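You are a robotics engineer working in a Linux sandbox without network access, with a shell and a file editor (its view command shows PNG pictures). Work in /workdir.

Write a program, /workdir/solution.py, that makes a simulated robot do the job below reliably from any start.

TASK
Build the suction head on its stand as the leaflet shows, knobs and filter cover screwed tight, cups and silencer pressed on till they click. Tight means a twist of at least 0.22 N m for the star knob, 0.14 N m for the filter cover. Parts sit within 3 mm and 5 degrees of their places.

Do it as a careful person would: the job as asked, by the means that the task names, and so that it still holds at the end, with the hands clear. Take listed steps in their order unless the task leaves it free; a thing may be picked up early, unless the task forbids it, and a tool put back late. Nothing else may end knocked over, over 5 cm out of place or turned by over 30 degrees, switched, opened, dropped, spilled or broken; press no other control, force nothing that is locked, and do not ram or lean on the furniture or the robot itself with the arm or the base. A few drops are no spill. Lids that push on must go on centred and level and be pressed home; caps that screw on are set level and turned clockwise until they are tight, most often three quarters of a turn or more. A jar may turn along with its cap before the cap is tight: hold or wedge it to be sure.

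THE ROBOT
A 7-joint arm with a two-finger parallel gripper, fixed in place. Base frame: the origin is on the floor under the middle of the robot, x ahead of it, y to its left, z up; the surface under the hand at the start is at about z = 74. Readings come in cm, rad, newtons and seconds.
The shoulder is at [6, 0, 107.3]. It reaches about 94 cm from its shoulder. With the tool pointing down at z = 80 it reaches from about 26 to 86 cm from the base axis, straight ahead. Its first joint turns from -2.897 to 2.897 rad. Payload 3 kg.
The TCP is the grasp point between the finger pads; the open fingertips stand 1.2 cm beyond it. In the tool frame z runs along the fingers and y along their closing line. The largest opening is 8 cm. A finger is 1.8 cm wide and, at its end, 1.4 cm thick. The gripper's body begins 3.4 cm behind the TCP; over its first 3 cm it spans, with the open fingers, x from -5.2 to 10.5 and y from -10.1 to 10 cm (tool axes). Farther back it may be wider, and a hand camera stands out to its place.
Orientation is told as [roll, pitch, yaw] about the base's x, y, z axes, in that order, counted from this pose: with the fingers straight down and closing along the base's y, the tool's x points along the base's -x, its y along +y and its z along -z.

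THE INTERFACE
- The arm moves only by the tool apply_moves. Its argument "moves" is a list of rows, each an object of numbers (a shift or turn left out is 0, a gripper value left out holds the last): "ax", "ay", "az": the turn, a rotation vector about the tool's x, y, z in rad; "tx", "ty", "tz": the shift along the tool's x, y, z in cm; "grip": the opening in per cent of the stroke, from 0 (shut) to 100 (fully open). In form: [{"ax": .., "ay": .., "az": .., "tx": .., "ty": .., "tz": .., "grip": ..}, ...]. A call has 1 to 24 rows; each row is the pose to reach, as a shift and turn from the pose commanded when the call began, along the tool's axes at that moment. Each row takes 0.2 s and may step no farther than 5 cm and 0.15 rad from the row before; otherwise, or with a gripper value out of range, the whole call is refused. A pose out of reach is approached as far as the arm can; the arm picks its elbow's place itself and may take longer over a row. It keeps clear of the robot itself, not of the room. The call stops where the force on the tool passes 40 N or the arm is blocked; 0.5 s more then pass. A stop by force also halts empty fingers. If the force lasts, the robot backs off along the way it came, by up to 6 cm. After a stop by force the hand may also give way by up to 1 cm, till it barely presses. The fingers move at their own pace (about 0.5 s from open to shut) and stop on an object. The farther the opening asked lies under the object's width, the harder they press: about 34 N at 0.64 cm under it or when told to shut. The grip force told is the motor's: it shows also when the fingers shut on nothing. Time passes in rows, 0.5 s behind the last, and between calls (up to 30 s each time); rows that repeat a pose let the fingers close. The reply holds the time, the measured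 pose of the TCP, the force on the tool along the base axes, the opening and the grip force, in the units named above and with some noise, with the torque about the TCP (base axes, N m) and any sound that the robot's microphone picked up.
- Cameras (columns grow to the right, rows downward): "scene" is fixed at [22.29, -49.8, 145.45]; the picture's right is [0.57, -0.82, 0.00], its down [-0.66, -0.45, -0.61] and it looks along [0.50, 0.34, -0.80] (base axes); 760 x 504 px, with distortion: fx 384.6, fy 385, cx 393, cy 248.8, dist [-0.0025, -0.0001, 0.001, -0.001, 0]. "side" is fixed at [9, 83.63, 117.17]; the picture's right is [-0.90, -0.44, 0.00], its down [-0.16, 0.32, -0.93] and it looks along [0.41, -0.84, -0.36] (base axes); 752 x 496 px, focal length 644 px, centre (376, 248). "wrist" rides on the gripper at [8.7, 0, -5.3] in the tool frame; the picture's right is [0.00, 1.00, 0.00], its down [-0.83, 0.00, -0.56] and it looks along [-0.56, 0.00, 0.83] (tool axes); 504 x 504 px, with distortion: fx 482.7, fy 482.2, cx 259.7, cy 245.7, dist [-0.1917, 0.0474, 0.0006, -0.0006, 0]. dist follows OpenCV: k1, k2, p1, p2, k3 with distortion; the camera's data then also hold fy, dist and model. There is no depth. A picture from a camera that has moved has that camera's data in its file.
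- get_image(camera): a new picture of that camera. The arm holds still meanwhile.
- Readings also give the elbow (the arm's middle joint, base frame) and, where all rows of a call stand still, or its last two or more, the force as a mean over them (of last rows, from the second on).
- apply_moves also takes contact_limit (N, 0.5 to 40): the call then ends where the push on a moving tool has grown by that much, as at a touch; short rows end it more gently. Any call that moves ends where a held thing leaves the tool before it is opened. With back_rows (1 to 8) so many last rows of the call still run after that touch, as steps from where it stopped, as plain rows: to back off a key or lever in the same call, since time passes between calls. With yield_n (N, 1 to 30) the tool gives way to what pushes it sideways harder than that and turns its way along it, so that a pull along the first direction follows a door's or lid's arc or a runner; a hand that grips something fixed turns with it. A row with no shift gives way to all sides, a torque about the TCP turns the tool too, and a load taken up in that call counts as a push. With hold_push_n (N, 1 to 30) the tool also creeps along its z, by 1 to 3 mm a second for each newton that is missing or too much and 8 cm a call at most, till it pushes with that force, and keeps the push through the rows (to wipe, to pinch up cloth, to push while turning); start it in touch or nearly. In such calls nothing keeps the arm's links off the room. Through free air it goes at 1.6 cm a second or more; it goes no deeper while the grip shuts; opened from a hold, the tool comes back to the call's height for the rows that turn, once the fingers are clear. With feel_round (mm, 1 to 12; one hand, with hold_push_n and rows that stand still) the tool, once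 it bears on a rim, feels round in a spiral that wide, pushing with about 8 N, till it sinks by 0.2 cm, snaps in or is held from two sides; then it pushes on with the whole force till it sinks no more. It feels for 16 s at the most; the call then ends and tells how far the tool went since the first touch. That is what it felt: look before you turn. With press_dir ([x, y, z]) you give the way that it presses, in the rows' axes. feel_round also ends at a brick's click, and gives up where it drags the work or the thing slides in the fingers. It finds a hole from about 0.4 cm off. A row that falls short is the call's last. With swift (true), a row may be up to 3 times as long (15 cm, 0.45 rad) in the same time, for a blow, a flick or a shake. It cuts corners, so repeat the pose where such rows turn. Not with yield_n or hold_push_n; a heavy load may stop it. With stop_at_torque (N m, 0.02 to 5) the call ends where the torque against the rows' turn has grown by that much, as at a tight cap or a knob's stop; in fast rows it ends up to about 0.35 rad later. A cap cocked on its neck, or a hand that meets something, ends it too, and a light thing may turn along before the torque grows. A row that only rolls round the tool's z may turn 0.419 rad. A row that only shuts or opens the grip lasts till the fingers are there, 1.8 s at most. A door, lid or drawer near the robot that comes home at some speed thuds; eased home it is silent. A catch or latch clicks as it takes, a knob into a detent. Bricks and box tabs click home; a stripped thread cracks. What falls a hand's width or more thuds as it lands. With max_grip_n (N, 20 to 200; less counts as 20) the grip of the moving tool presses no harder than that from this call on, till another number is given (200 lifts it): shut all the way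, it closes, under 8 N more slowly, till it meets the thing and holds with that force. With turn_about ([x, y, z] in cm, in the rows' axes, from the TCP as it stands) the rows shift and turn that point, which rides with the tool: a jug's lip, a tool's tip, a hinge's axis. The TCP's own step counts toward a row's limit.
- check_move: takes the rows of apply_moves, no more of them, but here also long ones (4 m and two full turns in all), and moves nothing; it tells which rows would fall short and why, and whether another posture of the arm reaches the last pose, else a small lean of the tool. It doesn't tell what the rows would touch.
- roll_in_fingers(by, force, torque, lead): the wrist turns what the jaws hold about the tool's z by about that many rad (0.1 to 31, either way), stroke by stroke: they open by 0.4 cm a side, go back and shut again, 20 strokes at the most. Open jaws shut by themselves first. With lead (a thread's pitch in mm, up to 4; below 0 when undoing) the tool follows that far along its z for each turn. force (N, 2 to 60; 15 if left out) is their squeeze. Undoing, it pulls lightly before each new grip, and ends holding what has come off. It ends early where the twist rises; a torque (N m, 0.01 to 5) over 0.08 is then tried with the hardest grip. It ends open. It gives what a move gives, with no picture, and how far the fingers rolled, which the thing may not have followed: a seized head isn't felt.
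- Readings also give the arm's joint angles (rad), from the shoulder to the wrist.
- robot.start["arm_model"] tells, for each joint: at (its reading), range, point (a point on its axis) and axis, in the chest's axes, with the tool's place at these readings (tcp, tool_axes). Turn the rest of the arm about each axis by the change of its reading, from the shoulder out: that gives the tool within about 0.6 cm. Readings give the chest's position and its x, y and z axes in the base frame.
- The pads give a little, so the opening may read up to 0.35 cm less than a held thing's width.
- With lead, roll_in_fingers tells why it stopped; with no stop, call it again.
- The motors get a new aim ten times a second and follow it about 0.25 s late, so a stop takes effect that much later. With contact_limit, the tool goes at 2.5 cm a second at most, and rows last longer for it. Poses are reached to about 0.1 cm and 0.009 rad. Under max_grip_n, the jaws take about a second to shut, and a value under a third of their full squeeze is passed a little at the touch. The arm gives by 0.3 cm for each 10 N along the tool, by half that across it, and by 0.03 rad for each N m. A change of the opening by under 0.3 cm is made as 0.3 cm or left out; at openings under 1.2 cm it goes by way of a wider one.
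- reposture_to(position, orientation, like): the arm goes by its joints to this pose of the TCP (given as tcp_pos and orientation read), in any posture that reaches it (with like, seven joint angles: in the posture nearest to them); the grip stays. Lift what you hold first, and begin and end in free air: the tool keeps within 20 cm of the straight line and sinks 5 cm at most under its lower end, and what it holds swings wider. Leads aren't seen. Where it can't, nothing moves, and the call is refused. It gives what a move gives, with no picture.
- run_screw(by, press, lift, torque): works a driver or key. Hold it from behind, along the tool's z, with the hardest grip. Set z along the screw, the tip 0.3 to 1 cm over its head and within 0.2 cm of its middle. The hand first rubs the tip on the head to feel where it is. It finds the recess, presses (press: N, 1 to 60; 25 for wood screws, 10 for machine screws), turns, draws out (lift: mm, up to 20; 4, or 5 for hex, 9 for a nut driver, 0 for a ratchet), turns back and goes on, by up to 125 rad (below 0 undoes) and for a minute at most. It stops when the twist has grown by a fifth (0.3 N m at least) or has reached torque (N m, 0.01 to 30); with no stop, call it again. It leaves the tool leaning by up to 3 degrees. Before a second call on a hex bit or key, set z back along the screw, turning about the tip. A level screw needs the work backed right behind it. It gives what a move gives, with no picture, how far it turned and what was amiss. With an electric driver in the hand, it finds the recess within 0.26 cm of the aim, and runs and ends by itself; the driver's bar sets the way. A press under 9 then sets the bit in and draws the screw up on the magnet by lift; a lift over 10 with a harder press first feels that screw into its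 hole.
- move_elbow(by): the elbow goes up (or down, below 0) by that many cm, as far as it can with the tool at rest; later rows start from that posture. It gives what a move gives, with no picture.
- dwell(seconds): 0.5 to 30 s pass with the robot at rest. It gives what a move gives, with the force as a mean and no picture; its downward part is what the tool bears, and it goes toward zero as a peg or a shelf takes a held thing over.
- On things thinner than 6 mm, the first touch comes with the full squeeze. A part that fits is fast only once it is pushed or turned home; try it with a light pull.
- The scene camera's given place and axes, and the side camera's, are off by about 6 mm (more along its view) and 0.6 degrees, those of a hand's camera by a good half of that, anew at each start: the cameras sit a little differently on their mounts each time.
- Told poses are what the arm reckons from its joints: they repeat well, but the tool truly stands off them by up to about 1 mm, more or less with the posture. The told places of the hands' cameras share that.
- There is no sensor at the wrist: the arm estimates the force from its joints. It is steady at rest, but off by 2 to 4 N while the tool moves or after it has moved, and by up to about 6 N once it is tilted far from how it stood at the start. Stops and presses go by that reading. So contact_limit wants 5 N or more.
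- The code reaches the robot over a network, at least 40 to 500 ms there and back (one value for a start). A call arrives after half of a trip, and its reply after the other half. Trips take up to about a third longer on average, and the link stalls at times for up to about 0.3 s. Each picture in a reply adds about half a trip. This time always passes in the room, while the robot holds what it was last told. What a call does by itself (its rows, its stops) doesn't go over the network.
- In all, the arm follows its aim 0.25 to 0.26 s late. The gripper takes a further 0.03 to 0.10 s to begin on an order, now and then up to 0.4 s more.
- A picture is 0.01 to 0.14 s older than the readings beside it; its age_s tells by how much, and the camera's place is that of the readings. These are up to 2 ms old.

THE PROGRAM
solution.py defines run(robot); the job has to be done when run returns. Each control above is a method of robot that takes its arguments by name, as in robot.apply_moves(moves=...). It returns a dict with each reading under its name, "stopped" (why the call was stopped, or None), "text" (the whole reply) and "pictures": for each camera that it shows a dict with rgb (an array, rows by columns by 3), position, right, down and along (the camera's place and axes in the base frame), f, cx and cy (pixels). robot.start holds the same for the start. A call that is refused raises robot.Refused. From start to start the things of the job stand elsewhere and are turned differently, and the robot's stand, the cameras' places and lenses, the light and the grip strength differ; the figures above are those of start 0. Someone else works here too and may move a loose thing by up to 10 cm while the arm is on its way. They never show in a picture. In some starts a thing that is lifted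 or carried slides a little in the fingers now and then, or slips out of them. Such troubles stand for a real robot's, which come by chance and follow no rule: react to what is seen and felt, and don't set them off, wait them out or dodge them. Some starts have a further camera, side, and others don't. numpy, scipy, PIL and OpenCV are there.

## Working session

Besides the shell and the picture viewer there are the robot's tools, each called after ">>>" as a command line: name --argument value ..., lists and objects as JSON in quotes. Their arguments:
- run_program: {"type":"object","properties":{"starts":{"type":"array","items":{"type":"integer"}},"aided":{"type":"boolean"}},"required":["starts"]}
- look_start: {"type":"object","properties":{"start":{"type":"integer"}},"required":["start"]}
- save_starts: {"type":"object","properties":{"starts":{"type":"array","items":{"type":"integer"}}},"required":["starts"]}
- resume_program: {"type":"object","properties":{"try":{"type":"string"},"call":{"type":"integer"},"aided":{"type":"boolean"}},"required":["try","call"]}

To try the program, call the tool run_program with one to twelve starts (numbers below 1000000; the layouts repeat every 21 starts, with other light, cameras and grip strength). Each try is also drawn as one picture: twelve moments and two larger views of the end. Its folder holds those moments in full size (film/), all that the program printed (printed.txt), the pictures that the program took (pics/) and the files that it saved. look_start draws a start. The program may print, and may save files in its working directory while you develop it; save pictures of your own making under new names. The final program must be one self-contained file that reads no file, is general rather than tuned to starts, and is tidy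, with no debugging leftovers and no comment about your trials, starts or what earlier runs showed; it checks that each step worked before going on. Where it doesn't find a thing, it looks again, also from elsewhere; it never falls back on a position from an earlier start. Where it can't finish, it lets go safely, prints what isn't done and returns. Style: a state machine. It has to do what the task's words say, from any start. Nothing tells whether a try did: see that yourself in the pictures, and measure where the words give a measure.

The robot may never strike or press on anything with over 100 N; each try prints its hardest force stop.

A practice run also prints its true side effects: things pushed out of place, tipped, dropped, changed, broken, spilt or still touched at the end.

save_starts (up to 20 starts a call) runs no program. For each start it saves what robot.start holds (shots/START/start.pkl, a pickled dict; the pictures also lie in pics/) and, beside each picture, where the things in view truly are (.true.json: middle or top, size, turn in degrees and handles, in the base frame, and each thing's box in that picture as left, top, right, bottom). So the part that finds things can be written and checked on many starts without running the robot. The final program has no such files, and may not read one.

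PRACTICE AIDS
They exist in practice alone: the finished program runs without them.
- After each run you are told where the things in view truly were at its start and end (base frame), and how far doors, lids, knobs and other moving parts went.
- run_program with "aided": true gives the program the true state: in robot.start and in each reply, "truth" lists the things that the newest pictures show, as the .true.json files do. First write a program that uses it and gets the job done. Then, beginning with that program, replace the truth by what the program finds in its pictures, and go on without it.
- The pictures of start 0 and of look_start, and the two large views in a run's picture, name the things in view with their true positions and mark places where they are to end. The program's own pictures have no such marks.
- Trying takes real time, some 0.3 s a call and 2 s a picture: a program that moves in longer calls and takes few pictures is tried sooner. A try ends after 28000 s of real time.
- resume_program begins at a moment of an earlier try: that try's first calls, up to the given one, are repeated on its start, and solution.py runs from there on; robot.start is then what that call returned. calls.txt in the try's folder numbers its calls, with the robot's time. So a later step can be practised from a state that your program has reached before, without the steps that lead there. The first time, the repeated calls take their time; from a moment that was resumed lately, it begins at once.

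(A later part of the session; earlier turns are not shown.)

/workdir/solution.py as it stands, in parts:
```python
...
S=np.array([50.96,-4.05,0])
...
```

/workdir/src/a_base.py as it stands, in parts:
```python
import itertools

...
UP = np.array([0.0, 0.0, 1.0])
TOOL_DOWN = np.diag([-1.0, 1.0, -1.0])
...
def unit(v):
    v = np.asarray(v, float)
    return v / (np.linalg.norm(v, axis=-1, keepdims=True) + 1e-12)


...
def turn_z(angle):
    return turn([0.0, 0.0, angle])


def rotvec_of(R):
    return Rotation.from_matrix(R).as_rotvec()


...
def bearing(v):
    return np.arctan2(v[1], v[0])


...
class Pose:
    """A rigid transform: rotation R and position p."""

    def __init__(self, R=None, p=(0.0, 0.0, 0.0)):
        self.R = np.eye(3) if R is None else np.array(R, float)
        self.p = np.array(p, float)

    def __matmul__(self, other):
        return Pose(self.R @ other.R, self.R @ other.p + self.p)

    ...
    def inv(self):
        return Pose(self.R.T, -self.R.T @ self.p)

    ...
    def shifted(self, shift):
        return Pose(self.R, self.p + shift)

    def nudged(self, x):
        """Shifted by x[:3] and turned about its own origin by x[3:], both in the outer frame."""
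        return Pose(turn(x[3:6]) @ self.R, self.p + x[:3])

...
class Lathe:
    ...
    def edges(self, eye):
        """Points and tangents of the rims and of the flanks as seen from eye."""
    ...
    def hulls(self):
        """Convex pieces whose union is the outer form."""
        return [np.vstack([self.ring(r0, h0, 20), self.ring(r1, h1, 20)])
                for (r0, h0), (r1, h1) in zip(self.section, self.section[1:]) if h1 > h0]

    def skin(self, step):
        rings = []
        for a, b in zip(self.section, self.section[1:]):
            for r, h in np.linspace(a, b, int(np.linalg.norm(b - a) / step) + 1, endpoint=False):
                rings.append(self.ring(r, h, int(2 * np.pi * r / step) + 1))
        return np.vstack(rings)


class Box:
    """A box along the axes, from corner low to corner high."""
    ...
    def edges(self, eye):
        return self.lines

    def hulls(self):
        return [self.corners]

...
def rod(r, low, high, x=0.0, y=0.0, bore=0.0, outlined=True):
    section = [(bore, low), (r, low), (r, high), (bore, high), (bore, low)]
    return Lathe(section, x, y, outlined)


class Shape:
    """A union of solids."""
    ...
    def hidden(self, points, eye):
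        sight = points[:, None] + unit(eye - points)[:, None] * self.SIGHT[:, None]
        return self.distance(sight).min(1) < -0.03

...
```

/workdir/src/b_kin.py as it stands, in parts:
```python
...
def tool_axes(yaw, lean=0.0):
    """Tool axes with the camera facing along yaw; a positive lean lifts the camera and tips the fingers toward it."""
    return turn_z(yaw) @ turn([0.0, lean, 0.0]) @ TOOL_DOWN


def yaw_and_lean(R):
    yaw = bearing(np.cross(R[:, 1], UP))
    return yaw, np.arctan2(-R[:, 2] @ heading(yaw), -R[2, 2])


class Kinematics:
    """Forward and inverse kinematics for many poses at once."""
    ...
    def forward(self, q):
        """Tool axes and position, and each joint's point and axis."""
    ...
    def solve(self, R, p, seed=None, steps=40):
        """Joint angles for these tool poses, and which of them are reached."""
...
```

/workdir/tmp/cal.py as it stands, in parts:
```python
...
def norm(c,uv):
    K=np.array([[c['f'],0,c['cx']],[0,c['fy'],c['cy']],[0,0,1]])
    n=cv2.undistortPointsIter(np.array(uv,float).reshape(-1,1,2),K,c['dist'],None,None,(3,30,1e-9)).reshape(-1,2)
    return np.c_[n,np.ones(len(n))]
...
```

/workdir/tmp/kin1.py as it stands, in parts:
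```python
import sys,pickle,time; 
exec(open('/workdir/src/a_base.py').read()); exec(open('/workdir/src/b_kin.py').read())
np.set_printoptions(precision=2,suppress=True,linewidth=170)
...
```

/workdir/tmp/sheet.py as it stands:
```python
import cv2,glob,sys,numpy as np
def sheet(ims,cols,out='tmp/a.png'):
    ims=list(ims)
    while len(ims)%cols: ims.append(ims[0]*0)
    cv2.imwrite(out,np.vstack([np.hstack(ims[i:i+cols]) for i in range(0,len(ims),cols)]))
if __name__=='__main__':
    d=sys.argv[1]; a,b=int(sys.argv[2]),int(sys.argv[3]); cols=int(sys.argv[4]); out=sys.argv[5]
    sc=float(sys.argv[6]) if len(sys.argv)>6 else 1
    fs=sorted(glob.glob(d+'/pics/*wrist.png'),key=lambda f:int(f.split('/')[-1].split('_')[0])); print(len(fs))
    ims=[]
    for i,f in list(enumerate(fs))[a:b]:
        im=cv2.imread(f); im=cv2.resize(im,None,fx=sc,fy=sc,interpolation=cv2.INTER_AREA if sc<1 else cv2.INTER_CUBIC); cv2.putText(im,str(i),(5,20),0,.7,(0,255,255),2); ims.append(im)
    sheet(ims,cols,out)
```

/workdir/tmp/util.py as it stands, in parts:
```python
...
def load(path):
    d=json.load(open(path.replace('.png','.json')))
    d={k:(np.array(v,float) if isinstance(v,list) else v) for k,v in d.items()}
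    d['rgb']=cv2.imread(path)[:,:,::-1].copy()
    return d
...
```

View /workdir/tmp/a.png

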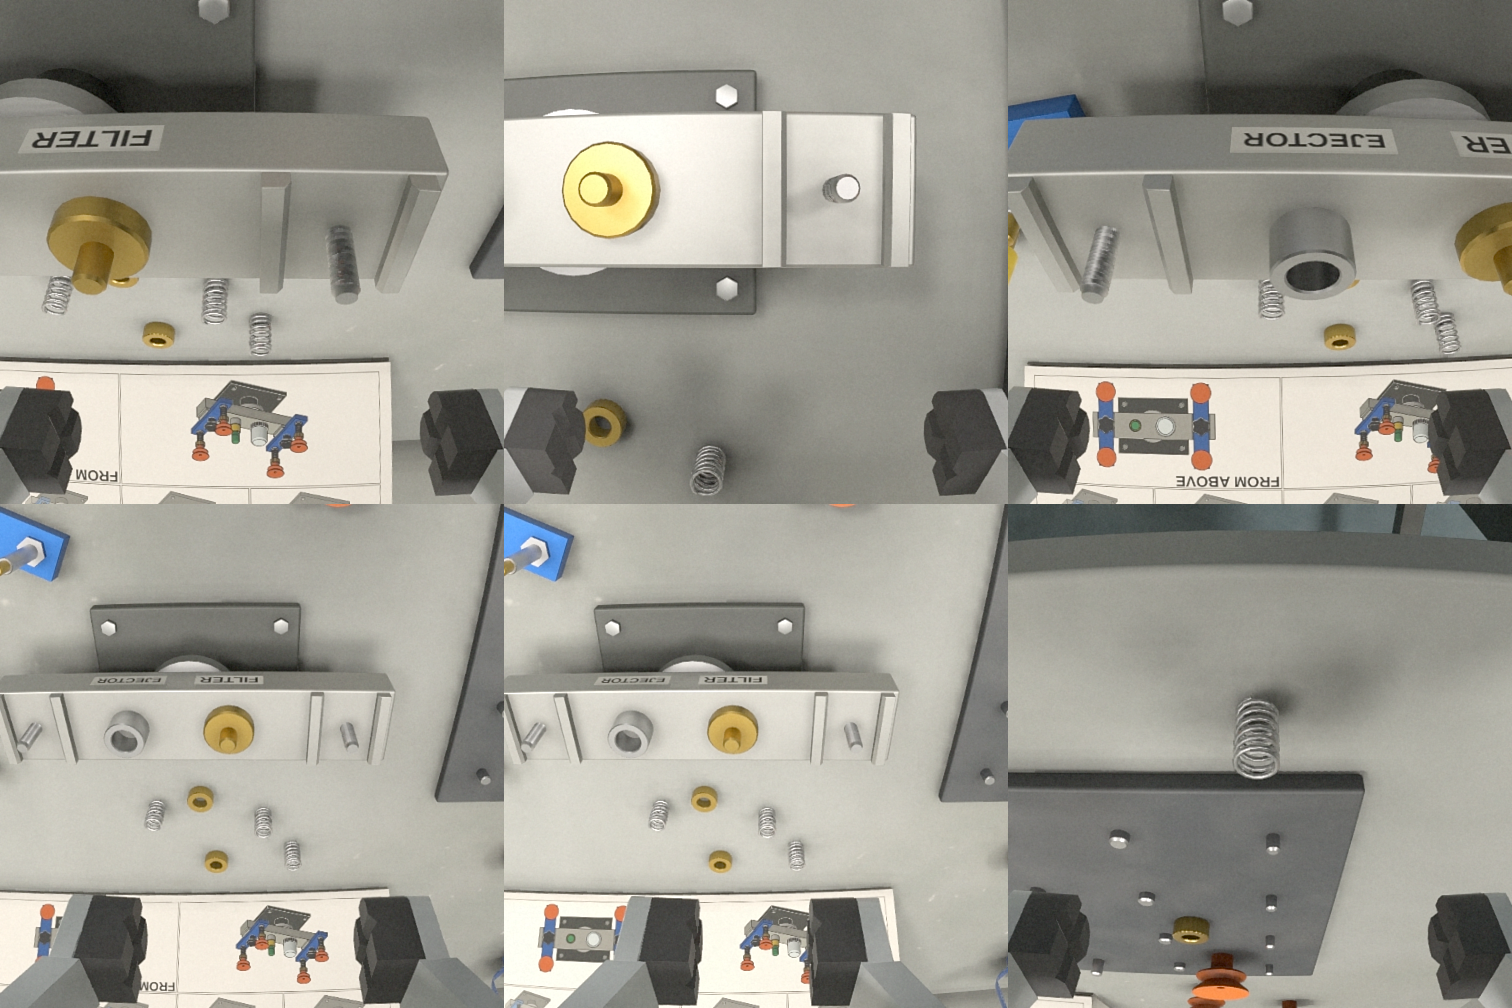

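```bash
cd /workdir; cat > src/c_models.py <<'E'
# ---------------------------------------------------------------- the things of the job

TABLE_HEIGHT = 74.0
STUDS = (-9.5, 9.5)
PLUNGERS = (-6.5, 6.5)
PORT, SPIGOT = -3.5, 2.5
BEAM_TOP, PLATE_TOP = 7.0, 0.8

STAND = Shape(
    Box((-5.5, -7.0, 0.0), (5.5, 7.0, PLATE_TOP)),
    rod(3.2, PLATE_TOP, 4.4, outlined=False),
    *[rod(0.6, PLATE_TOP, 1.4, x, y, outlined=False) for x in (-4.2, 4.2) for y in (-5.7, 5.7)],
    Box((-2.4, -12.2, 4.4), (2.4, 12.2, 6.95)),
    *[Box((-2.4, y + side * 1.72, 6.6), (2.4, y + side * 2.3, 7.6)) for y in STUDS for side in (-1, 1)],
    *[rod(0.4, 6.6, 9.25, 0.0, y) for y in STUDS],
    rod(1.2, 6.6, 8.6, 0.0, PORT, bore=0.78),
    rod(1.5, 6.6, 7.73, 0.0, SPIGOT),
    rod(0.5, 7.4, 9.05, 0.0, SPIGOT))
E
cat > src/d_vision.py <<'E'
# ---------------------------------------------------------------- pictures

def within(x, low, high, soft):
    """1 where x lies between low and high, falling to 0 over soft."""
    return np.clip(np.minimum(x - low, high - x) / soft + 0.5, 0.0, 1.0)


def sample(image, uv, method=cv2.INTER_LINEAR):
    """The image at pixels uv, an array of any shape by 2."""
    flat = uv.reshape(-1, 2).astype(np.float32)
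    padded = np.resize(flat, (-(-len(flat) // 256) or 1, 256, 2))
    values = cv2.remap(image, padded, None, method)
    return values.reshape(-1, *image.shape[2:])[:len(flat)].reshape(*uv.shape[:-1], *image.shape[2:])


class View:
    """A picture and the camera that took it."""

    def __init__(self, picture, mount=Pose(), white=None):
        axes = np.stack([picture["right"], picture["down"], picture["along"]], 1)
        self.told = Pose(Rotation.from_matrix(axes).as_matrix(), picture["position"])
        self.pose = self.told @ mount
        self.focal = np.array([picture["f"], picture.get("fy", picture["f"])])
        self.middle = np.array([picture["cx"], picture["cy"]])
        self.lens = np.array(picture.get("dist", np.zeros(5)), float)
        self.rgb = np.asarray(picture["rgb"], np.float32)
        self.size = np.array(self.rgb.shape[1::-1])
        self.white = np.median(self.rgb, (0, 1)) if white is None else white

    @functools.cached_property
    def hsv(self):
        return cv2.split(cv2.cvtColor(cv2.GaussianBlur(self.rgb, (0, 0), 0.7) / self.white, cv2.COLOR_RGB2HSV))

    @functools.cached_property
    def slopes(self):
        tone = np.sqrt(self.rgb / self.white + 0.03) * 256
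        return cv2.Scharr(tone, -1, 1, 0) / 32, cv2.Scharr(tone, -1, 0, 1) / 32

    @functools.cached_property
    def grain(self):
        """Cosine and sine of twice the edges' direction, scaled from 0 on plain ground to 1 on a clear edge."""
        du, dv = self.slopes
        double = np.dstack([(du * du - dv * dv).mean(2), (2 * du * dv).mean(2)])
        double = cv2.GaussianBlur(double, (0, 0), 0.7)
        return double / (np.linalg.norm(double, axis=2, keepdims=True) + 12.0)

    def pixels(self, points):
        local = self.pose.inv(points)
        x, y = np.moveaxis(np.clip(local[..., :2] / np.maximum(local[..., 2:], 0.1), -1.5, 1.5), -1, 0)
        k1, k2, p1, p2, k3 = self.lens
        r2 = x * x + y * y
        gain = 1 + r2 * (k1 + r2 * (k2 + r2 * k3))
        bent = [x * gain + 2 * p1 * x * y + p2 * (r2 + 2 * x * x), y * gain + 2 * p2 * x * y + p1 * (r2 + 2 * y * y)]
        return np.stack(bent, -1) * self.focal + self.middle

    def inside(self, uv, margin=3):
        return ((uv > margin) & (uv < self.size - 1 - margin)).all(-1)

    def point_at(self, uv, height):
        """Where the sight line through a pixel is at that height."""
        flat = cv2.undistortPoints((np.reshape(uv, (1, 1, 2)) - self.middle) / self.focal, np.eye(3), self.lens)
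        ray = self.pose.R @ np.append(flat, 1.0)
        return self.pose.p + ray * (height - self.pose.p[2]) / min(ray[2], -0.05)

    def outline(self, points, tangents):
        """The pixels of edge points, and the edges' normals in the picture."""
        uv = self.pixels(points)
        return uv, unit(self.pixels(points + 0.01 * tangents) - uv)[..., ::-1] * [1, -1]

    def agreement(self, uv, normals):
        """How well the picture's edges run along the given ones, from -1 to 1."""
        grain = sample(self.grain, uv)
        nu, nv = normals[..., 0], normals[..., 1]
        return grain[..., 0] * (nu * nu - nv * nv) + grain[..., 1] * 2 * nu * nv

    def nearest_edges(self, uv, normals, reach):
        """How many pixels along each normal the picture's edge lies, and how clear it is."""
        steps = np.arange(-reach - 0.5, reach + 0.51, 0.5)
        du, dv = (sample(slope, uv[:, None] + normals[:, None] * steps[:, None], cv2.INTER_CUBIC)
                  for slope in self.slopes)
        nu, nv = normals[:, 0, None, None], normals[:, 1, None, None]
        across, along = np.linalg.norm(du * nu + dv * nv, axis=2), np.linalg.norm(du * nv - dv * nu, axis=2)
        middle = across[:, 1:-1]
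        peak = (middle >= across[:, :-2]) & (middle > across[:, 2:]) & (middle > np.maximum(2 * along[:, 1:-1], 3))
        merit = peak * np.sqrt(np.minimum(middle, 30)) * np.exp(-(steps[1:-1] / reach) ** 2)
        rows, best = np.arange(len(uv)), merit.argmax(1)
        a, b, c = (across[rows, best + i] for i in range(3))
        found = merit[rows, best] > 0
        return found * (steps[best + 1] + 0.25 * (a - c) / np.minimum(a - 2 * b + c, -1e-6)), found * np.minimum(b / 15, 1)


def blobs(mask, least=4):
    """The middles of the mask's patches, largest first."""
    _, _, stats, middles = cv2.connectedComponentsWithStats(mask.astype(np.uint8))
    return [middles[i] for i in 1 + np.argsort(-stats[1:, 4]) if stats[i, 4] >= least]


def stand_guess(view):
    """The best match for the stand round any brass spot in the picture: (score, pose)."""
    hue, saturation, value = view.hsv
    points, tangents = STAND.edges(np.array([0.0, 0.0, 200.0]))
    top = points[:, 2] > BEAM_TOP - 0.2
    points, tangents = points[top] - [0.0, SPIGOT, 0.0], tangents[top]
    turns = np.array([turn_z(a) for a in np.arange(0, 2 * np.pi, 0.035)]).transpose(0, 2, 1)
    best = (0.0, Pose())
    for spot in blobs((hue > 30) & (hue < 65) & (saturation > 0.3) & (value > 0.4))[:60]:
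        foot = view.point_at(spot, TABLE_HEIGHT + 8.0) - 8.0 * UP
        if 25 < np.hypot(*foot[:2]) < 90:
            uv, normals = view.outline(foot + points @ turns, tangents @ turns)
            for shift in itertools.product((-2, 0, 2), repeat=2):
                scores = view.agreement(uv + shift, normals).mean(1)
                if scores.max() > best[0]:
                    R = turns[scores.argmax()].T
                    best = (scores.max(), Pose(R, view.point_at(spot + shift, TABLE_HEIGHT + 8.0) - R @ [0, SPIGOT, 8.0]))
    return best
E
sed -i 's/^import itertools/import functools\nimport itertools/' src/a_base.py
cat > build.py <<'E'
import glob,sys
out=sys.argv[1] if len(sys.argv)>1 else 'tmp/S.py'
open('/workdir/'+out,'w').write('\n\n'.join(open(f).read().rstrip('\n')+'\n' for f in sorted(glob.glob('/workdir/src/*.py'))))
E
python3 build.py; cat > tmp/t1.py <<'E'
from S import *
import pickle,time,json
np.set_printoptions(precision=1,suppress=True,linewidth=160)
G={}
for i in range(40):
    s=pickle.load(open(f'/workdir/shots/{i}/start.pkl','rb')); t=time.time(); o=''
    for cam in ('scene',):
        sc,P=stand_guess(View(s['pictures'][cam])); o+=f' {sc:.2f} {P.p[:2]} {np.degrees(bearing(P.R[:,0])):.0f}'; G[i]=P
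    print(i,o,'%.1fs'%(time.time()-t),end=' | ' if i%3<2 else '\n')
pickle.dump({i:(P.R,P.p) for i,P in G.items()},open('stands.pkl','wb'))
E
cd tmp; python3 t1.py
```

```text
0  0.54 [50.9 -4. ] -1 0.9s | 1  0.54 [46.4 41.1] 46 0.2s | 2  0.57 [45.4 40.8] 44 0.3s
3  0.58 [42.7 44. ] 44 0.3s | 4  0.60 [46.1 41. ] 44 0.2s | 5  0.58 [40.7 48. ] 46 0.2s
6  0.56 [49.3 44.4] 44 0.2s | 7  0.49 [55.7 10.5] 0 0.5s | 8  0.66 [49.5 44.8] 44 0.3s
9  0.58 [34.1 51.2] 90 0.3s | 10  0.48 [65.2  6.2] 0 0.2s | 11  0.60 [52.6 26.7] 44 0.3s
12  0.48 [61.3 16.5] 0 0.2s | 13  0.53 [45.5  8.8] 0 0.4s | 14  0.56 [44.7 23.3] 0 0.4s
15  0.57 [45.2 40. ] 44 0.4s | 16  0.21 [ 7.7 54.6] -135 0.3s | 17  0.45 [46.  29.9] -1 0.2s
18  0.63 [60.1 26.8] 44 0.3s | 19  0.42 [42.5 43.2] 44 0.3s | 20  0.59 [49.9 -3.9] 0 0.4s
21  0.47 [50.6 -4.2] -1 0.5s | 22  0.44 [46.3 41.3] 44 0.4s | 23  0.51 [47.5 40.7] 46 0.2s
24  0.58 [41.9 43.7] 46 0.3s | 25  0.61 [46.  40.2] 44 0.3s | 26  0.55 [38.8 48.7] 46 0.2s
27  0.61 [49.4 43.5] 46 0.3s | 28  0.46 [56.3  9.3] 0 0.3s | 29  0.50 [49.6 42.9] 46 0.2s
30  0.58 [34.3 50.7] 90 0.3s | 31  0.44 [66.4  5.3] 0 0.3s | 32  0.62 [53.  26.7] 46 0.3s
33  0.52 [62.4 15.4] 0 0.3s | 34  0.61 [45.1 10.9] 0 0.4s | 35  0.47 [45.2 21.1] 2 0.3s
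36  0.60 [45.3 41.1] 44 0.4s | 37  0.40 [49.5 37. ] 44 0.2s | 38  0.63 [46.7 30. ] 0 0.4s
39  0.61 [59.9 25.7] 44 0.3s | 
```

```bash
cd /workdir/tmp; cat > t2.py <<'E'
from S import *
import pickle,json,glob
G=pickle.load(open('stands.pkl','rb')); G[16]=G[37]
im=np.full((800,1400,3),255,np.uint8)
col={'cross arm':(255,0,0),'plunger spring':(100,100,100),'brass collar':(0,160,200),'bellows cup':(0,90,255),'star knob':(0,0,0),'vacuum ejector':(0,230,230),'filter element':(200,0,200)}
names={}
for i in range(21):
    P=Pose(turn_z(np.radians(round(np.degrees(bearing(G[i][0][:,0]))/45)*45)),G[i][1]); seen=[]
    for f in glob.glob(f'/workdir/shots/{i}/pics/*.true.json'):
        for t in json.load(open(f))['things']:
            if t['centre'] in seen: continue
            seen.append(t['centre']); q=P.inv(t['centre']); names[t['name']]=names.get(t['name'],0)+1
            c=(int(700-q[1]*10),int(400-q[0]*7*1.0))
            cv2.circle(im,c,5,col.get(t['name'],(0,200,0)),-1 if t['tilt']<10 else 1)
    q=P.inv([6,0,74]); cv2.putText(im,str(i),(int(700-q[1]*10),min(790,int(400-q[0]*7))),0,.5,(0,0,0))
for x in range(-50,51,10): cv2.line(im,(0,400-x*7),(1400,400-x*7),(220,220,220)); cv2.putText(im,str(x),(0,400-x*7),0,.4,(0,0,0))
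for y in range(-60,61,10): cv2.line(im,(700-y*10,0),(700-y*10,800),(220,220,220)); cv2.putText(im,str(y),(700-y*10,20),0,.4,(0,0,0))
cv2.imwrite('a.png',im); print(names)
E
python3 t2.py
```

```text
{'cross arm': 42, 'plunger spring': 83, 'brass collar': 84, 'filter element': 21, 'vacuum ejector': 21, 'star knob': 42, 'bellows cup': 43}
```

View /workdir/tmp/a.png

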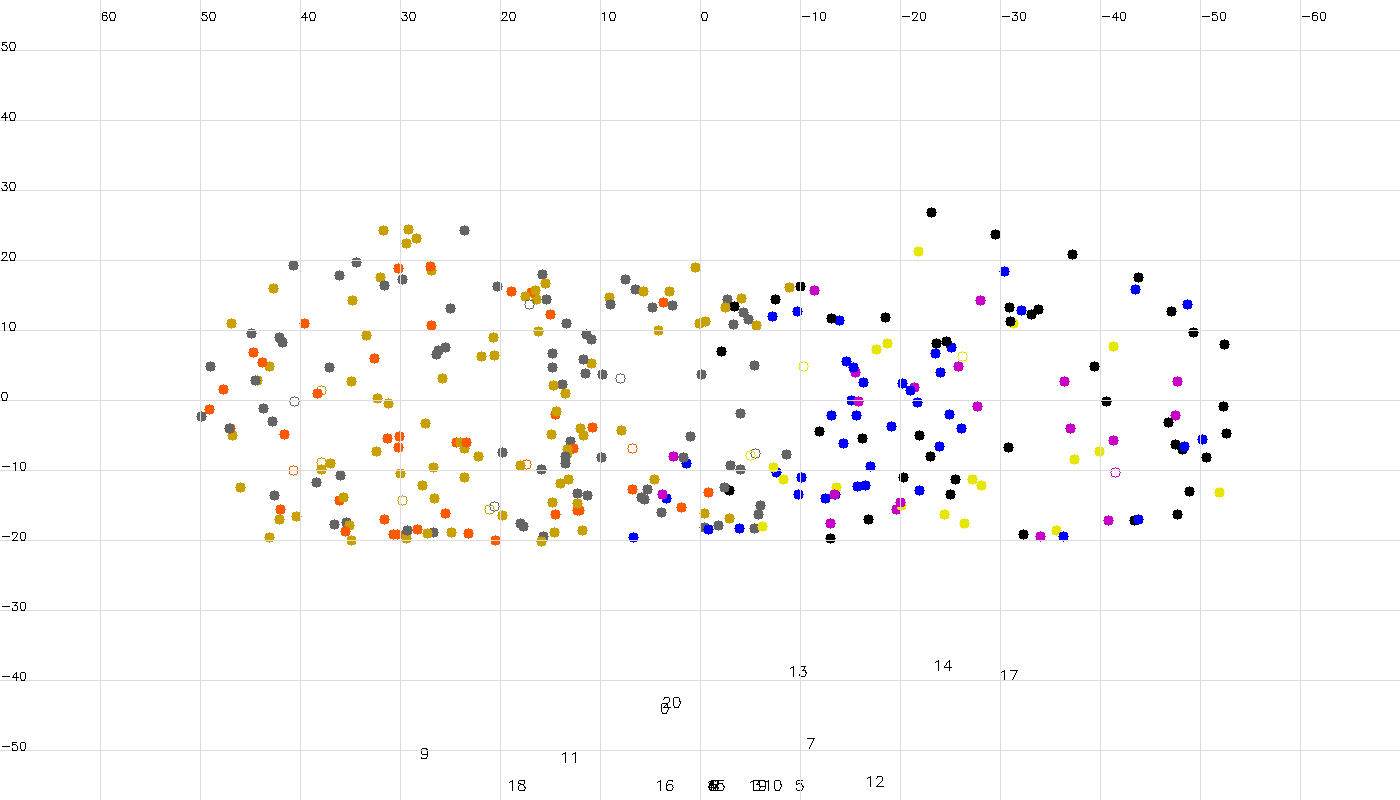

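```bash
cd /workdir/tmp; cat > t3.py <<'E'
from S import *
import pickle,os
from sheet import sheet
L=[]
for i in range(40):
    s=pickle.load(open(f'/workdir/shots/{i}/start.pkl','rb'))
    T=Pose(TOOL_DOWN,s['tcp_pos'])
    for cam in s['pictures']:
        if cam=='wrist': continue
        v=View(s['pictures'][cam]); c=T([0,0,-7]); uv=v.pixels(c); d=np.linalg.norm(v.pose.p-c)
        dirn=T.R.T@unit(v.pose.p-c)
        if v.inside(uv,50): L.append((i,cam,v,T,uv,d,dirn))
def draw(e):
    i,cam,v,T,uv,d,dirn=e; k=v.focal[0]/d; z=13/k
    M=np.array([[z,0,200-uv[0]*z],[0,z,200-uv[1]*z]])
    im=cv2.warpAffine(v.rgb[:,:,::-1].astype(np.uint8),M,(400,400),flags=cv2.INTER_CUBIC)
    for P,c in (([0,0,0],(0,0,255)),([-5.2,0,-4.5],(255,0,255)),([10.5,0,-4.1],(0,255,0)),([8.7,0,-5.3],(0,255,255)),([-3,0,-3.4],(255,255,0)),([3,0,-3.4],(255,255,0))):
        q=v.pixels(T(P)); cv2.circle(im,tuple((M@[*q,1]).astype(int)),3,c,-1)
    cv2.putText(im,f'{i} {cam} {dirn.round(1)}',(5,15),0,.5,(0,255,255)); return im
A=sorted(L,key=lambda e:-abs(e[6][1]))[:4]+sorted(L,key=lambda e:e[6][0])[:2]+sorted(L,key=lambda e:e[5])[:2]
sheet([draw(e) for e in A],4,'a.png')
E
python3 t3.py
```

```text
(no output)
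```

View /workdir/tmp/a.png

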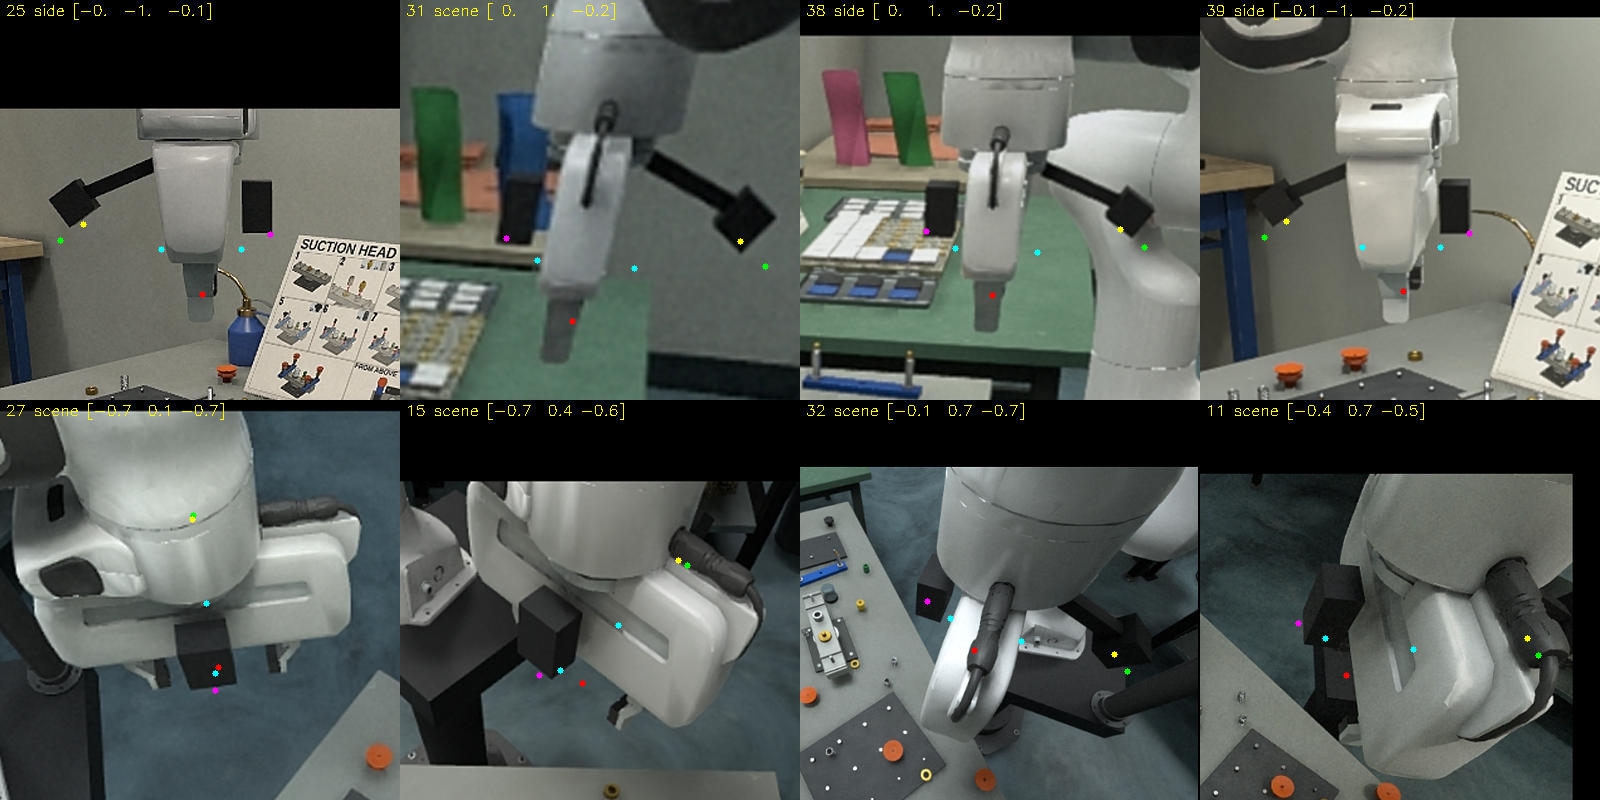

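```bash
cd /workdir; cat >> src/c_models.py <<'E'


class Thing:
    """A shape at a pose."""

    def __init__(self, shape, pose):
        self.shape, self.pose = shape, pose

    def distance(self, points):
        return self.shape.distance(self.pose.inv(points))

    def hides(self, points, eye):
        return self.shape.hidden(self.pose.inv(points), self.pose.inv(eye))

    def edges(self, eye):
        points, tangents = self.shape.edges(self.pose.inv(eye))
        return self.pose(points), tangents @ self.pose.R.T

    def skin(self):
        return self.pose(self.shape.skin)


# ---------------------------------------------------------------- the hand

FULL_OPENING = 8.0
LENS = np.array([8.7, 0.0, -5.3])
SIGHT_LINE = unit([-0.56, 0.0, 0.83])
HAND_BODY = Shape(
    Box((-2.4, -10.4, -7.0), (2.4, 10.4, -3.1)),
    Box((-3.4, -10.6, -16.0), (3.4, 10.6, -5.5)),
    Box((-4.8, -4.8, -21.0), (4.8, 4.8, -9.8)),
    Box((-5.5, -2.0, -9.0), (0.0, 2.0, -4.2)),
    Box((7.2, -1.9, -8.8), (11.3, 1.9, -4.6)),
    Box((0.0, -1.0, -11.0), (8.0, 1.0, -6.6)))


@functools.lru_cache(200)
def fingers(opening):
    """The two fingers at that opening, in the tool frame."""
    steps = ((0.9, 1.4, -0.8, 1.2), (1.0, 2.0, -1.9, -0.8), (1.1, 2.7, -3.6, -1.9))
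    return Shape(*[Box((-half, side * opening / 2, back), (half, side * (opening / 2 + thick), front))
                   for side in (-1, 1) for half, thick, back, front in steps])
E
python3 - <<'E'
import re
s=open('/workdir/src/a_base.py').read()
s=s.replace('''    def skin(self, step):
        return np.vstack([solid.skin(step) for solid in self.solids])''','''    @functools.cached_property
    def skin(self):
        return np.vstack([solid.skin(0.4) for solid in self.solids])

    @functools.cached_property
    def corners(self):
        return np.vstack(self.hulls())''')
open('/workdir/src/a_base.py','w').write(s)
E
cat > src/e_arm.py <<'E'
# ---------------------------------------------------------------- moving the arm

class Setback(Exception):
    """A step did not go as planned; the job goes on from a fresh look."""


def between(start, end, step=4.5, swing=0.14):
    """Poses on the straight way from start (left out) to end, so many cm and rad apart at most."""
    rotvec = rotvec_of(end.R @ start.R.T)
    count = int(max(np.linalg.norm(end.p - start.p) / step, np.linalg.norm(rotvec) / swing)) + 1
    return [start.nudged(np.append(end.p - start.p, rotvec) * (i + 1) / count) for i in range(count)]


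def gap(a, b):
    """How far two poses lie apart, with 0.1 rad counted as 1 cm."""
    return np.linalg.norm(a.p - b.p) + 10 * np.linalg.norm(rotvec_of(a.R @ b.R.T))


class Arm:
    """The robot's controls in terms of poses, with the latest readings."""

    ROWS = 24

    def __init__(self, robot):
        self.robot = robot
        self.take(robot.start)
        self.aim = self.pose

    def take(self, reply):
        self.pose = Pose(Rotation.from_euler("xyz", reply["orientation"]).as_matrix() @ TOOL_DOWN, reply["tcp_pos"])
        self.joints = np.array(reply["joint angles"])
        self.width = reply["width"]
        self.force, self.moment = np.array(reply["ft_force"]), np.array(reply["moment"])
        self.stopped = reply["stopped"]
        self.heard = " ".join(line for line in reply["text"].splitlines() if line.startswith("heard"))

    def rows(self, poses):
        steps = [self.aim.inv @ pose for pose in poses]
        return [dict(zip(("tx", "ty", "tz", "ax", "ay", "az"), map(float, [*step.p, *rotvec_of(step.R)])))
                for step in steps]

    def follow(self, poses, opening=None, **options):
        """Passes through the poses; tells whether it got to the last without a stop."""
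        for first in range(0, len(poses), self.ROWS):
            batch = poses[first:first + self.ROWS]
            rows = self.rows(batch)
            if opening is not None:
                rows = [dict(row, grip=float(np.clip(100 * opening / FULL_OPENING, 0, 100))) for row in rows]
            self.take(self.robot.apply_moves(moves=rows, **options))
            strayed = gap(self.pose, batch[-1]) > 1.5
            self.aim = self.pose if self.stopped or strayed or "hold_push_n" in options else batch[-1]
            if self.stopped or strayed:
                return False
        return True

    def line(self, pose, step=4.5, opening=None, **options):
        return self.follow(between(self.aim, pose, step), opening, **options)

    def shift(self, shift, step=4.5, **options):
        return self.line(self.aim.shifted(shift), step, **options)

    def grip(self, opening):
        self.follow([self.aim], opening)
E
cat > src/f_plan.py <<'E'
# ---------------------------------------------------------------- keeping clear

class Room:
    """What is in the hand's way: flat supports above the table, and a cloud of points on everything else."""

    def __init__(self, table, supports, cloud):
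        self.table, self.supports, self.cloud = table, supports, cloud

    def clearance(self, pose, opening, load=None):
        """The least gap in cm between the room and the hand, with its load (a shape in the tool frame)."""
        shapes = [HAND_BODY, fingers(round(opening, 1))] + ([load] if load else [])
        corners = pose(np.vstack([shape.corners for shape in shapes]))
        rims = np.vstack([corners] + [pose(box.lines[0]) for box in shapes[1].solids])
        least = min([rims[:, 2].min() - self.table] + [support.distance(rims).min() for support in self.supports])
        near = self.cloud[((self.cloud > corners.min(0) - 3.0) & (self.cloud < corners.max(0) + 3.0)).all(1)]
        if len(near):
            local = pose.inv(near)
            for box in (box for shape in shapes for box in shape.solids):
                over = np.abs(local - box.centre) - box.half
                close = over[over.max(1) < min(least, 3.0)]
                if len(close):
                    least = min(least, (np.linalg.norm(np.maximum(close, 0), axis=1) + np.minimum(close.max(1), 0)).min())
        return min(least, 3.0)

    def arm_clearance(self, points, axes):
        """The same for the wrist and forearm, from the joints' points and axes."""
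        elbow, wrist, last = points[3], points[5], points[6]
        balls = [wrist, last, wrist + 7.0 * axes[5], wrist - 7.0 * axes[5], *np.linspace(elbow, wrist, 5)[:-1]]
        high = self.cloud[self.cloud[:, 2] > min(ball[2] for ball in balls) - 10.0]
        return min(np.linalg.norm(high - ball, axis=1).min(initial=ball[2] - self.table) for ball in balls) - 6.5


class Planner:
    """Finds tool poses and ways that the arm reaches and that keep clear of a room."""

    def __init__(self, arm):
        self.arm = arm
        self.kinematics = Kinematics(arm.robot.start)

    def postures(self, poses, seed=None):
        """Joint angles for the poses, and how much room each leaves to the joints' ends (below 0: out of reach)."""
        R, p = np.array([pose.R for pose in poses]), np.array([pose.p for pose in poses])
        q, reached = self.kinematics.solve(R, p, seed)
        ease = np.minimum(q - self.kinematics.low, self.kinematics.high - q)
        ease[:, 3] -= np.where(q[:, 3] < 1.5, 0.35, 0.0)
        hand = np.stack([p + R @ point for point in ([0, 0, 0], [11, 0, -6], [0, 10, -7], [0, -10, -7])], 1)
        off_trunk = np.linalg.norm((hand - self.kinematics.shoulder)[..., :2], axis=2).min(1) > 16.0
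        return q, np.where(reached & off_trunk, ease.min(1) - 0.15, -1.0)

    def arm_clearance(self, room, q):
        _, _, points, axes = self.kinematics.forward(q[None])
        return room.arm_clearance(points[0], axes[0])

    def viewpoint(self, room, target, distance, yaw, lean, lowest=0.0):
        """A tool pose near that yaw and lean from which the camera looks at target."""
        turns = sorted(itertools.product(np.arange(-12, 12) * np.pi / 12, np.arange(-0.3, 0.91, 0.15)),
                       key=lambda way: 0.4 * abs(way[0]) + abs(way[1] - lean))
        poses = []
        for swing, tip in turns:
            R = tool_axes(yaw + swing, tip)
            p = target - R @ (LENS + distance * SIGHT_LINE)
            poses.append(Pose(R, p - R @ SIGHT_LINE * min(0.0, p[2] - lowest) / (R @ SIGHT_LINE)[2]))
        for pose, q, ease in zip(poses, *self.postures(poses)):
            if ease > 0.1 and min(room.clearance(pose, FULL_OPENING), self.arm_clearance(room, q)) > 2.0:
                return pose
        return None

    def route(self, room, goal, opening, load=None):
        """Poses that lead to goal: up, across by the joints, and down, as low as is clear."""
        start = self.arm.aim
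        for height in room.table + np.array([0.0, 10.0, 15.0, 20.0, 25.0, 32.0, 40.0]):
            up, over = (pose.shifted(UP * max(0.0, height - pose.p[2])) for pose in (start, goal))
            (q_up,), (ease_up,) = self.postures([up], [self.arm.joints])
            (q_over,), (ease_over,) = self.postures([over])
            if up.p[2] > start.p[2] and ease_up < -0.5 or ease_over < -0.5:
                continue
            q = q_up + np.outer(np.linspace(0, 1, 120), q_over - q_up)
            R, p, _, _ = self.kinematics.forward(q)
            across, q_across = [up], [q_up]
            for i in range(1, len(q) - 1):
                if len(between(across[-1], Pose(R[i + 1], p[i + 1]))) > 1:
                    across.append(Pose(R[i], p[i]))
                    q_across.append(q[i])
            way = []
            for pose in [up] + across + [over, over, goal]:
                way += between(way[-1] if way else start, pose)
            margins = [min(2.5, 0.4 * min(gap(pose, start), gap(pose, goal)) - 0.3) for pose in way]
            if (all(margin < 0 or room.clearance(pose, opening, load) > margin for pose, margin in zip(way, margins))
                    and all(self.arm_clearance(room, q) > 0.5 for q in q_across[1:])):
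                return way
        return None
E
python3 build.py
cat > solution.py <<'E'
import sys; sys.path.insert(0,'/workdir/tmp')
from S import *
import time,pickle
def run(robot):
    t0=time.time(); arm=Arm(robot); pl=Planner(arm)
    sc,P=stand_guess(View(robot.start['pictures']['scene']))
    if sc<.3: P=Pose(turn_z(np.pi/4),[49.5,37,74])
    room=Room(74,[],np.zeros((0,3))); rec=[]
    def look(target,dist,yaw,lean,lowest):
        g=pl.viewpoint(room,target,dist,yaw,lean,lowest)
        if g is None: print('noview',target); return
        way=pl.route(room,g,8)
        if way is None: print('noroute'); return
        ok=arm.follow(way); q,_=pl.postures([g])
        if not ok: print('short',arm.stopped,gap(arm.pose,g))
        pic=robot.get_image(camera='wrist')['pictures']['wrist']; rec.append((pic,arm.pose.R,arm.pose.p,arm.joints,q[0],g.R,g.p)); return pic
    pic=look(P.p+5*UP,36,bearing(P.p-[6,0,0]),.3,107)
    sc2,P=stand_guess(View(pic)); a=bearing(P.R[:,0])
    ys=np.linspace(-47,47,6)
    for x,yy in ((-9,ys),(15,ys[::-1])):
        for y in yy:
            t=P([x,y,0]); look(t,40,bearing(t-[6,0,0]),.3,107)
    room=Room(74,[],P(np.vstack([STAND.skin,Box((22,-60,0),(23,60,31)).skin(2.)])))
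    for t,da,lean in (((0,0,5),-1.2,.45),((-3,0,3),0,-.2),((0,0,5),1.2,.15),((3,0,3),np.pi,-.1),((0,0,5),2.2,.6)):
        look(P(t),28,a+da,lean,90)
    pickle.dump(dict(rec=rec,stand=(P.R,P.p),start=robot.start),open('rec.pkl','wb'))
    print(round(sc,2),round(sc2,2),len(rec),time.strftime('%H:%M:%S',time.localtime(t0)),time.strftime('%H:%M:%S'),robot.dwell(seconds=.5)['clock'])
    if abs(P.p[1]-41)<2:
        r=robot.check_move(moves=[dict(tx=-5),dict(tx=-70),dict(tx=45)]); print(r)
E
cd tmp; cat > t4.py <<'E'
from S import *
import pickle,time
class R: start=pickle.load(open('/workdir/shots/1/start.pkl','rb'))
arm=Arm(R); pl=Planner(arm); room=Room(74,[],np.zeros((0,3)))
t=time.time()
g=pl.viewpoint(room,np.array([46,41,79.]),36,.8,.3,107); print(g.p,yaw_and_lean(g.R),time.time()-t)
w=pl.route(room,g,8); print(len(w),time.time()-t); print(np.array([p.p for p in w]).round(1))
E
python3 t4.py
```

```text
[ 43.19492416  38.11178576 107.        ] (np.float64(0.8), np.float64(0.3)) 0.04429340362548828
11 0.055838823318481445
[[ 30.5  42.6 110.2]
 [ 30.5  42.6 110.2]
 [ 32.6  42.2 109.8]
 [ 34.6  41.7 109.3]
 [ 36.7  41.1 108.8]
 [ 38.7  40.3 108.3]
 [ 40.7  39.4 107.8]
 [ 42.7  38.4 107.2]
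 [ 43.2  38.1 107. ]
 [ 43.2  38.1 107. ]
 [ 43.2  38.1 107. ]]
```

>>> run_program --starts '[1,2,3,4]'

```text
start 1: the program ran to its end; ended at 59 s after 38 calls; force stops 0; side effects: none; picture: runs/012_start1/film.png
truly, at the start (base frame, cm): cross arm middle [44.5, 28.4, 77.1], turned -152.0 degrees; plunger spring middle [44.7, 58.3, 75.3], turned -64.0 degrees; brass collar middle [19.3, 74.9, 74.5], turned -4.0 degrees; plunger spring middle [35.0, 27.1, 75.3], turned 61.0 degrees; brass collar middle [9.8, 70.6, 74.5], turned -100.0 degrees; cross arm middle [60.7, 34.7, 77.1], turned -57.0 degrees; plunger spring middle [57.9, 45.8, 75.3], turned 53.0 degrees; brass collar middle [43.0, 79.0, 74.5], turned -175.0 degrees; plunger spring middle [47.9, 64.9, 75.3], turned 120.0 degrees; brass collar middle [20.7, 53.1, 75.5], turned -121.0 degrees; filter element middle [49.2, 16.2, 75.5], turned -8.0 degrees; vacuum ejector middle [52.2, 12.3, 76.1], turned 117.0 degrees; star knob middle [75.5, 3.0, 75.2], turned 179.0 degrees; bellows cup middle [10.8, 56.5, 76.3], turned -132.0 degrees; bellows cup middle [26.7, 38.5, 75.3], turned -17.0 degrees; star knob middle [58.3, 22.0, 75.2], turned -107.0 degrees
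truly, at the end (base frame, cm): cross arm middle [44.5, 28.4, 77.1], turned -152.0 degrees; plunger spring middle [44.7, 58.3, 75.3], turned -64.0 degrees; brass collar middle [19.3, 74.9, 74.5], turned -4.0 degrees; plunger spring middle [35.0, 27.1, 75.3], turned 61.0 degrees; brass collar middle [9.8, 70.6, 74.5], turned -100.0 degrees; cross arm middle [60.7, 34.7, 77.1], turned -57.0 degrees; plunger spring middle [57.9, 45.8, 75.3], turned 53.0 degrees; brass collar middle [43.0, 79.0, 74.5], turned -175.0 degrees; plunger spring middle [47.9, 64.9, 75.3], turned 120.0 degrees; brass collar middle [20.7, 53.1, 75.5], turned -121.0 degrees; filter element middle [49.2, 16.2, 75.5], turned -8.0 degrees; vacuum ejector middle [52.2, 12.3, 76.1], turned 117.0 degrees; star knob middle [75.5, 3.0, 75.2], turned 179.0 degrees; bellows cup middle [10.8, 56.5, 76.3], turned -132.0 degrees; bellows cup middle [26.7, 38.5, 75.3], turned -17.0 degrees; star knob middle [58.3, 22.0, 75.2], turned -107.0 degrees
0.54 0.52 18 09:32:42 09:33:40 58.9
{'stopped': None, 'text': 'every row is in reach', 'every row is in reach': '', 'pictures': {}}

start 2: the program ran to its end; ended at 64 s after 38 calls; force stops 0; side effects: none; picture: runs/012_start2/film.png
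truly, at the start (base frame, cm): cross arm middle [38.0, 35.4, 77.1], turned 33.0 degrees; plunger spring middle [36.2, 24.0, 75.3], turned 68.0 degrees; brass collar middle [41.7, 77.2, 74.5], turned -140.0 degrees; plunger spring middle [32.0, 45.8, 75.3], turned -96.0 degrees; brass collar middle [41.4, 52.2, 74.5], turned -120.0 degrees; cross arm middle [50.7, 22.0, 77.1], turned -95.0 degrees; plunger spring middle [44.0, 55.5, 75.3], turned -173.0 degrees; brass collar middle [28.3, 70.9, 75.5], turned -47.0 degrees; plunger spring middle [6.9, 54.1, 75.3], turned 90.0 degrees; brass collar middle [63.1, 45.9, 74.5], turned -38.0 degrees; filter element middle [68.7, 11.7, 76.5], turned 32.0 degrees; vacuum ejector middle [56.7, 12.3, 76.1], turned -93.0 degrees; star knob middle [81.7, 3.2, 75.2], turned 44.0 degrees; bellows cup middle [26.6, 46.6, 75.5], turned -149.0 degrees; bellows cup middle [43.0, 65.1, 75.3], turned -127.0 degrees; star knob middle [80.7, 43.4, 75.2], turned -142.0 degrees
truly, at the end (base frame, cm): cross arm middle [38.0, 35.4, 77.1], turned 33.0 degrees; plunger spring middle [36.2, 24.0, 75.3], turned 68.0 degrees; brass collar middle [41.7, 77.2, 74.5], turned -140.0 degrees; plunger spring middle [32.0, 45.8, 75.3], turned -96.0 degrees; brass collar middle [41.4, 52.2, 74.5], turned -120.0 degrees; cross arm middle [50.7, 22.0, 77.1], turned -95.0 degrees; plunger spring middle [44.0, 55.5, 75.3], turned -173.0 degrees; brass collar middle [28.3, 70.9, 75.5], turned -47.0 degrees; plunger spring middle [6.9, 54.1, 75.3], turned 90.0 degrees; brass collar middle [63.1, 45.9, 74.5], turned -38.0 degrees; filter element middle [68.7, 11.7, 76.5], turned 32.0 degrees; vacuum ejector middle [56.7, 12.3, 76.1], turned -93.0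 degrees; star knob middle [81.7, 3.2, 75.2], turned 44.0 degrees; bellows cup middle [26.6, 46.6, 75.5], turned -149.0 degrees; bellows cup middle [43.0, 65.1, 75.3], turned -127.0 degrees; star knob middle [80.7, 43.4, 75.2], turned -142.0 degrees
0.57 0.55 18 09:32:42 09:33:41 63.2
{'stopped': None, 'text': 'every row is in reach', 'every row is in reach': '', 'pictures': {}}

start 3: the program ran to its end; ended at 53 s after 37 calls; force stops 0; side effects: none; picture: runs/012_start3/film.png
truly, at the start (base frame, cm): cross arm middle [52.3, 31.4, 77.1], turned -57.0 degrees; plunger spring middle [41.2, 57.8, 75.3], turned -118.0 degrees; brass collar middle [24.4, 45.4, 74.5], turned 89.0 degrees; plunger spring middle [41.3, 34.7, 74.7], turned -38.0 degrees; brass collar middle [1.4, 67.7, 74.5], turned -117.0 degrees; cross arm middle [62.5, 29.8, 77.1], turned -30.0 degrees; plunger spring middle [30.0, 67.3, 76.3], turned -149.0 degrees; brass collar middle [17.0, 46.3, 74.5], turned 35.0 degrees; plunger spring middle [28.6, 35.4, 75.3], turned 76.0 degrees; brass collar middle [14.0, 52.8, 74.5], turned -65.0 degrees; filter element middle [53.0, 6.2, 75.5], turned 20.0 degrees; vacuum ejector middle [72.6, 29.6, 76.1], turned 22.0 degrees; star knob middle [42.5, 20.0, 75.2], turned -8.0 degrees; bellows cup middle [21.2, 57.0, 76.3], turned -146.0 degrees; bellows cup middle [50.0, 56.5, 75.3], turned 26.0 degrees; star knob middle [50.9, 16.8, 75.2], turned 16.0 degrees
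truly, at the end (base frame, cm): cross arm middle [52.3, 31.4, 77.1], turned -57.0 degrees; plunger spring middle [41.2, 57.8, 75.3], turned -118.0 degrees; brass collar middle [24.4, 45.4, 74.5], turned 89.0 degrees; plunger spring middle [41.3, 34.7, 74.7], turned -38.0 degrees; brass collar middle [1.4, 67.7, 74.5], turned -117.0 degrees; cross arm middle [62.5, 29.8, 77.1], turned -30.0 degrees; plunger spring middle [30.0, 67.3, 76.3], turned -149.0 degrees; brass collar middle [17.0, 46.3, 74.5], turned 35.0 degrees; plunger spring middle [28.6, 35.4, 75.3], turned 76.0 degrees; brass collar middle [14.0, 52.8, 74.5], turned -65.0 degrees; filter element middle [53.0, 6.2, 75.5], turned 20.0 degrees; vacuum ejector middle [72.6, 29.6, 76.1], turned 22.0 degrees; star knob middle [42.5, 20.0, 75.2], turned -8.0 degrees; bellows cup middle [21.2, 57.0, 76.3], turned -146.0 degrees; bellows cup middle [50.0, 56.5, 75.3], turned 26.0 degrees; star knob middle [50.9, 16.8, 75.2], turned 16.0 degrees
0.58 0.57 18 09:32:42 09:33:36 52.6

start 4: the program ran to its end; ended at 53 s after 38 calls; force stops 0; side effects: none; picture: runs/012_start4/film.png
truly, at the start (base frame, cm): cross arm middle [59.4, 31.2, 77.1], turned -45.0 degrees; plunger spring middle [22.4, 76.4, 75.3], turned 150.0 degrees; brass collar middle [16.8, 74.3, 74.5], turned -24.0 degrees; plunger spring middle [11.6, 48.2, 75.3], turned -141.0 degrees; brass collar middle [59.3, 48.4, 74.5], turned 118.0 degrees; cross arm middle [58.3, 19.4, 77.1], turned 139.0 degrees; plunger spring middle [37.9, 52.3, 75.3], turned 174.0 degrees; brass collar middle [13.5, 60.7, 75.5], turned -16.0 degrees; plunger spring middle [33.3, 35.7, 75.3], turned 67.0 degrees; brass collar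 middle [17.5, 54.7, 75.5], turned -129.0 degrees; filter element middle [65.3, 44.0, 75.5], turned -100.0 degrees; vacuum ejector middle [69.1, 26.9, 75.1], turned -138.0 degrees; star knob middle [41.4, 17.8, 75.2], turned -64.0 degrees; bellows cup middle [26.2, 38.5, 75.3], turned 84.0 degrees; bellows cup middle [16.3, 43.9, 75.3], turned -58.0 degrees; star knob middle [39.1, 29.8, 75.2], turned -66.0 degrees
truly, at the end (base frame, cm): cross arm middle [59.4, 31.2, 77.1], turned -45.0 degrees; plunger spring middle [22.4, 76.4, 75.3], turned 150.0 degrees; brass collar middle [16.8, 74.3, 74.5], turned -24.0 degrees; plunger spring middle [11.6, 48.2, 75.3], turned -141.0 degrees; brass collar middle [59.3, 48.4, 74.5], turned 118.0 degrees; cross arm middle [58.3, 19.4, 77.1], turned 139.0 degrees; plunger spring middle [37.9, 52.3, 75.3], turned 174.0 degrees; brass collar middle [13.5, 60.7, 75.5], turned -16.0 degrees; plunger spring middle [33.3, 35.7, 75.3], turned 67.0 degrees; brass collar middle [17.5, 54.7, 75.5], turned -129.0 degrees; filter element middle [65.3, 44.0, 75.5], turned -100.0 degrees; vacuum ejector middle [69.1, 26.9, 75.1], turned -138.0 degrees; star knob middle [41.4, 17.8, 75.2], turned -64.0 degrees; bellows cup middle [26.2, 38.5, 75.3], turned 84.0 degrees; bellows cup middle [16.3, 43.9, 75.3], turned -58.0 degrees; star knob middle [39.1, 29.8, 75.2], turned -66.0 degrees
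0.6 0.58 18 09:32:39 09:33:32 52.5
{'stopped': None, 'text': 'every row is in reach', 'every row is in reach': '', 'pictures': {}}
```

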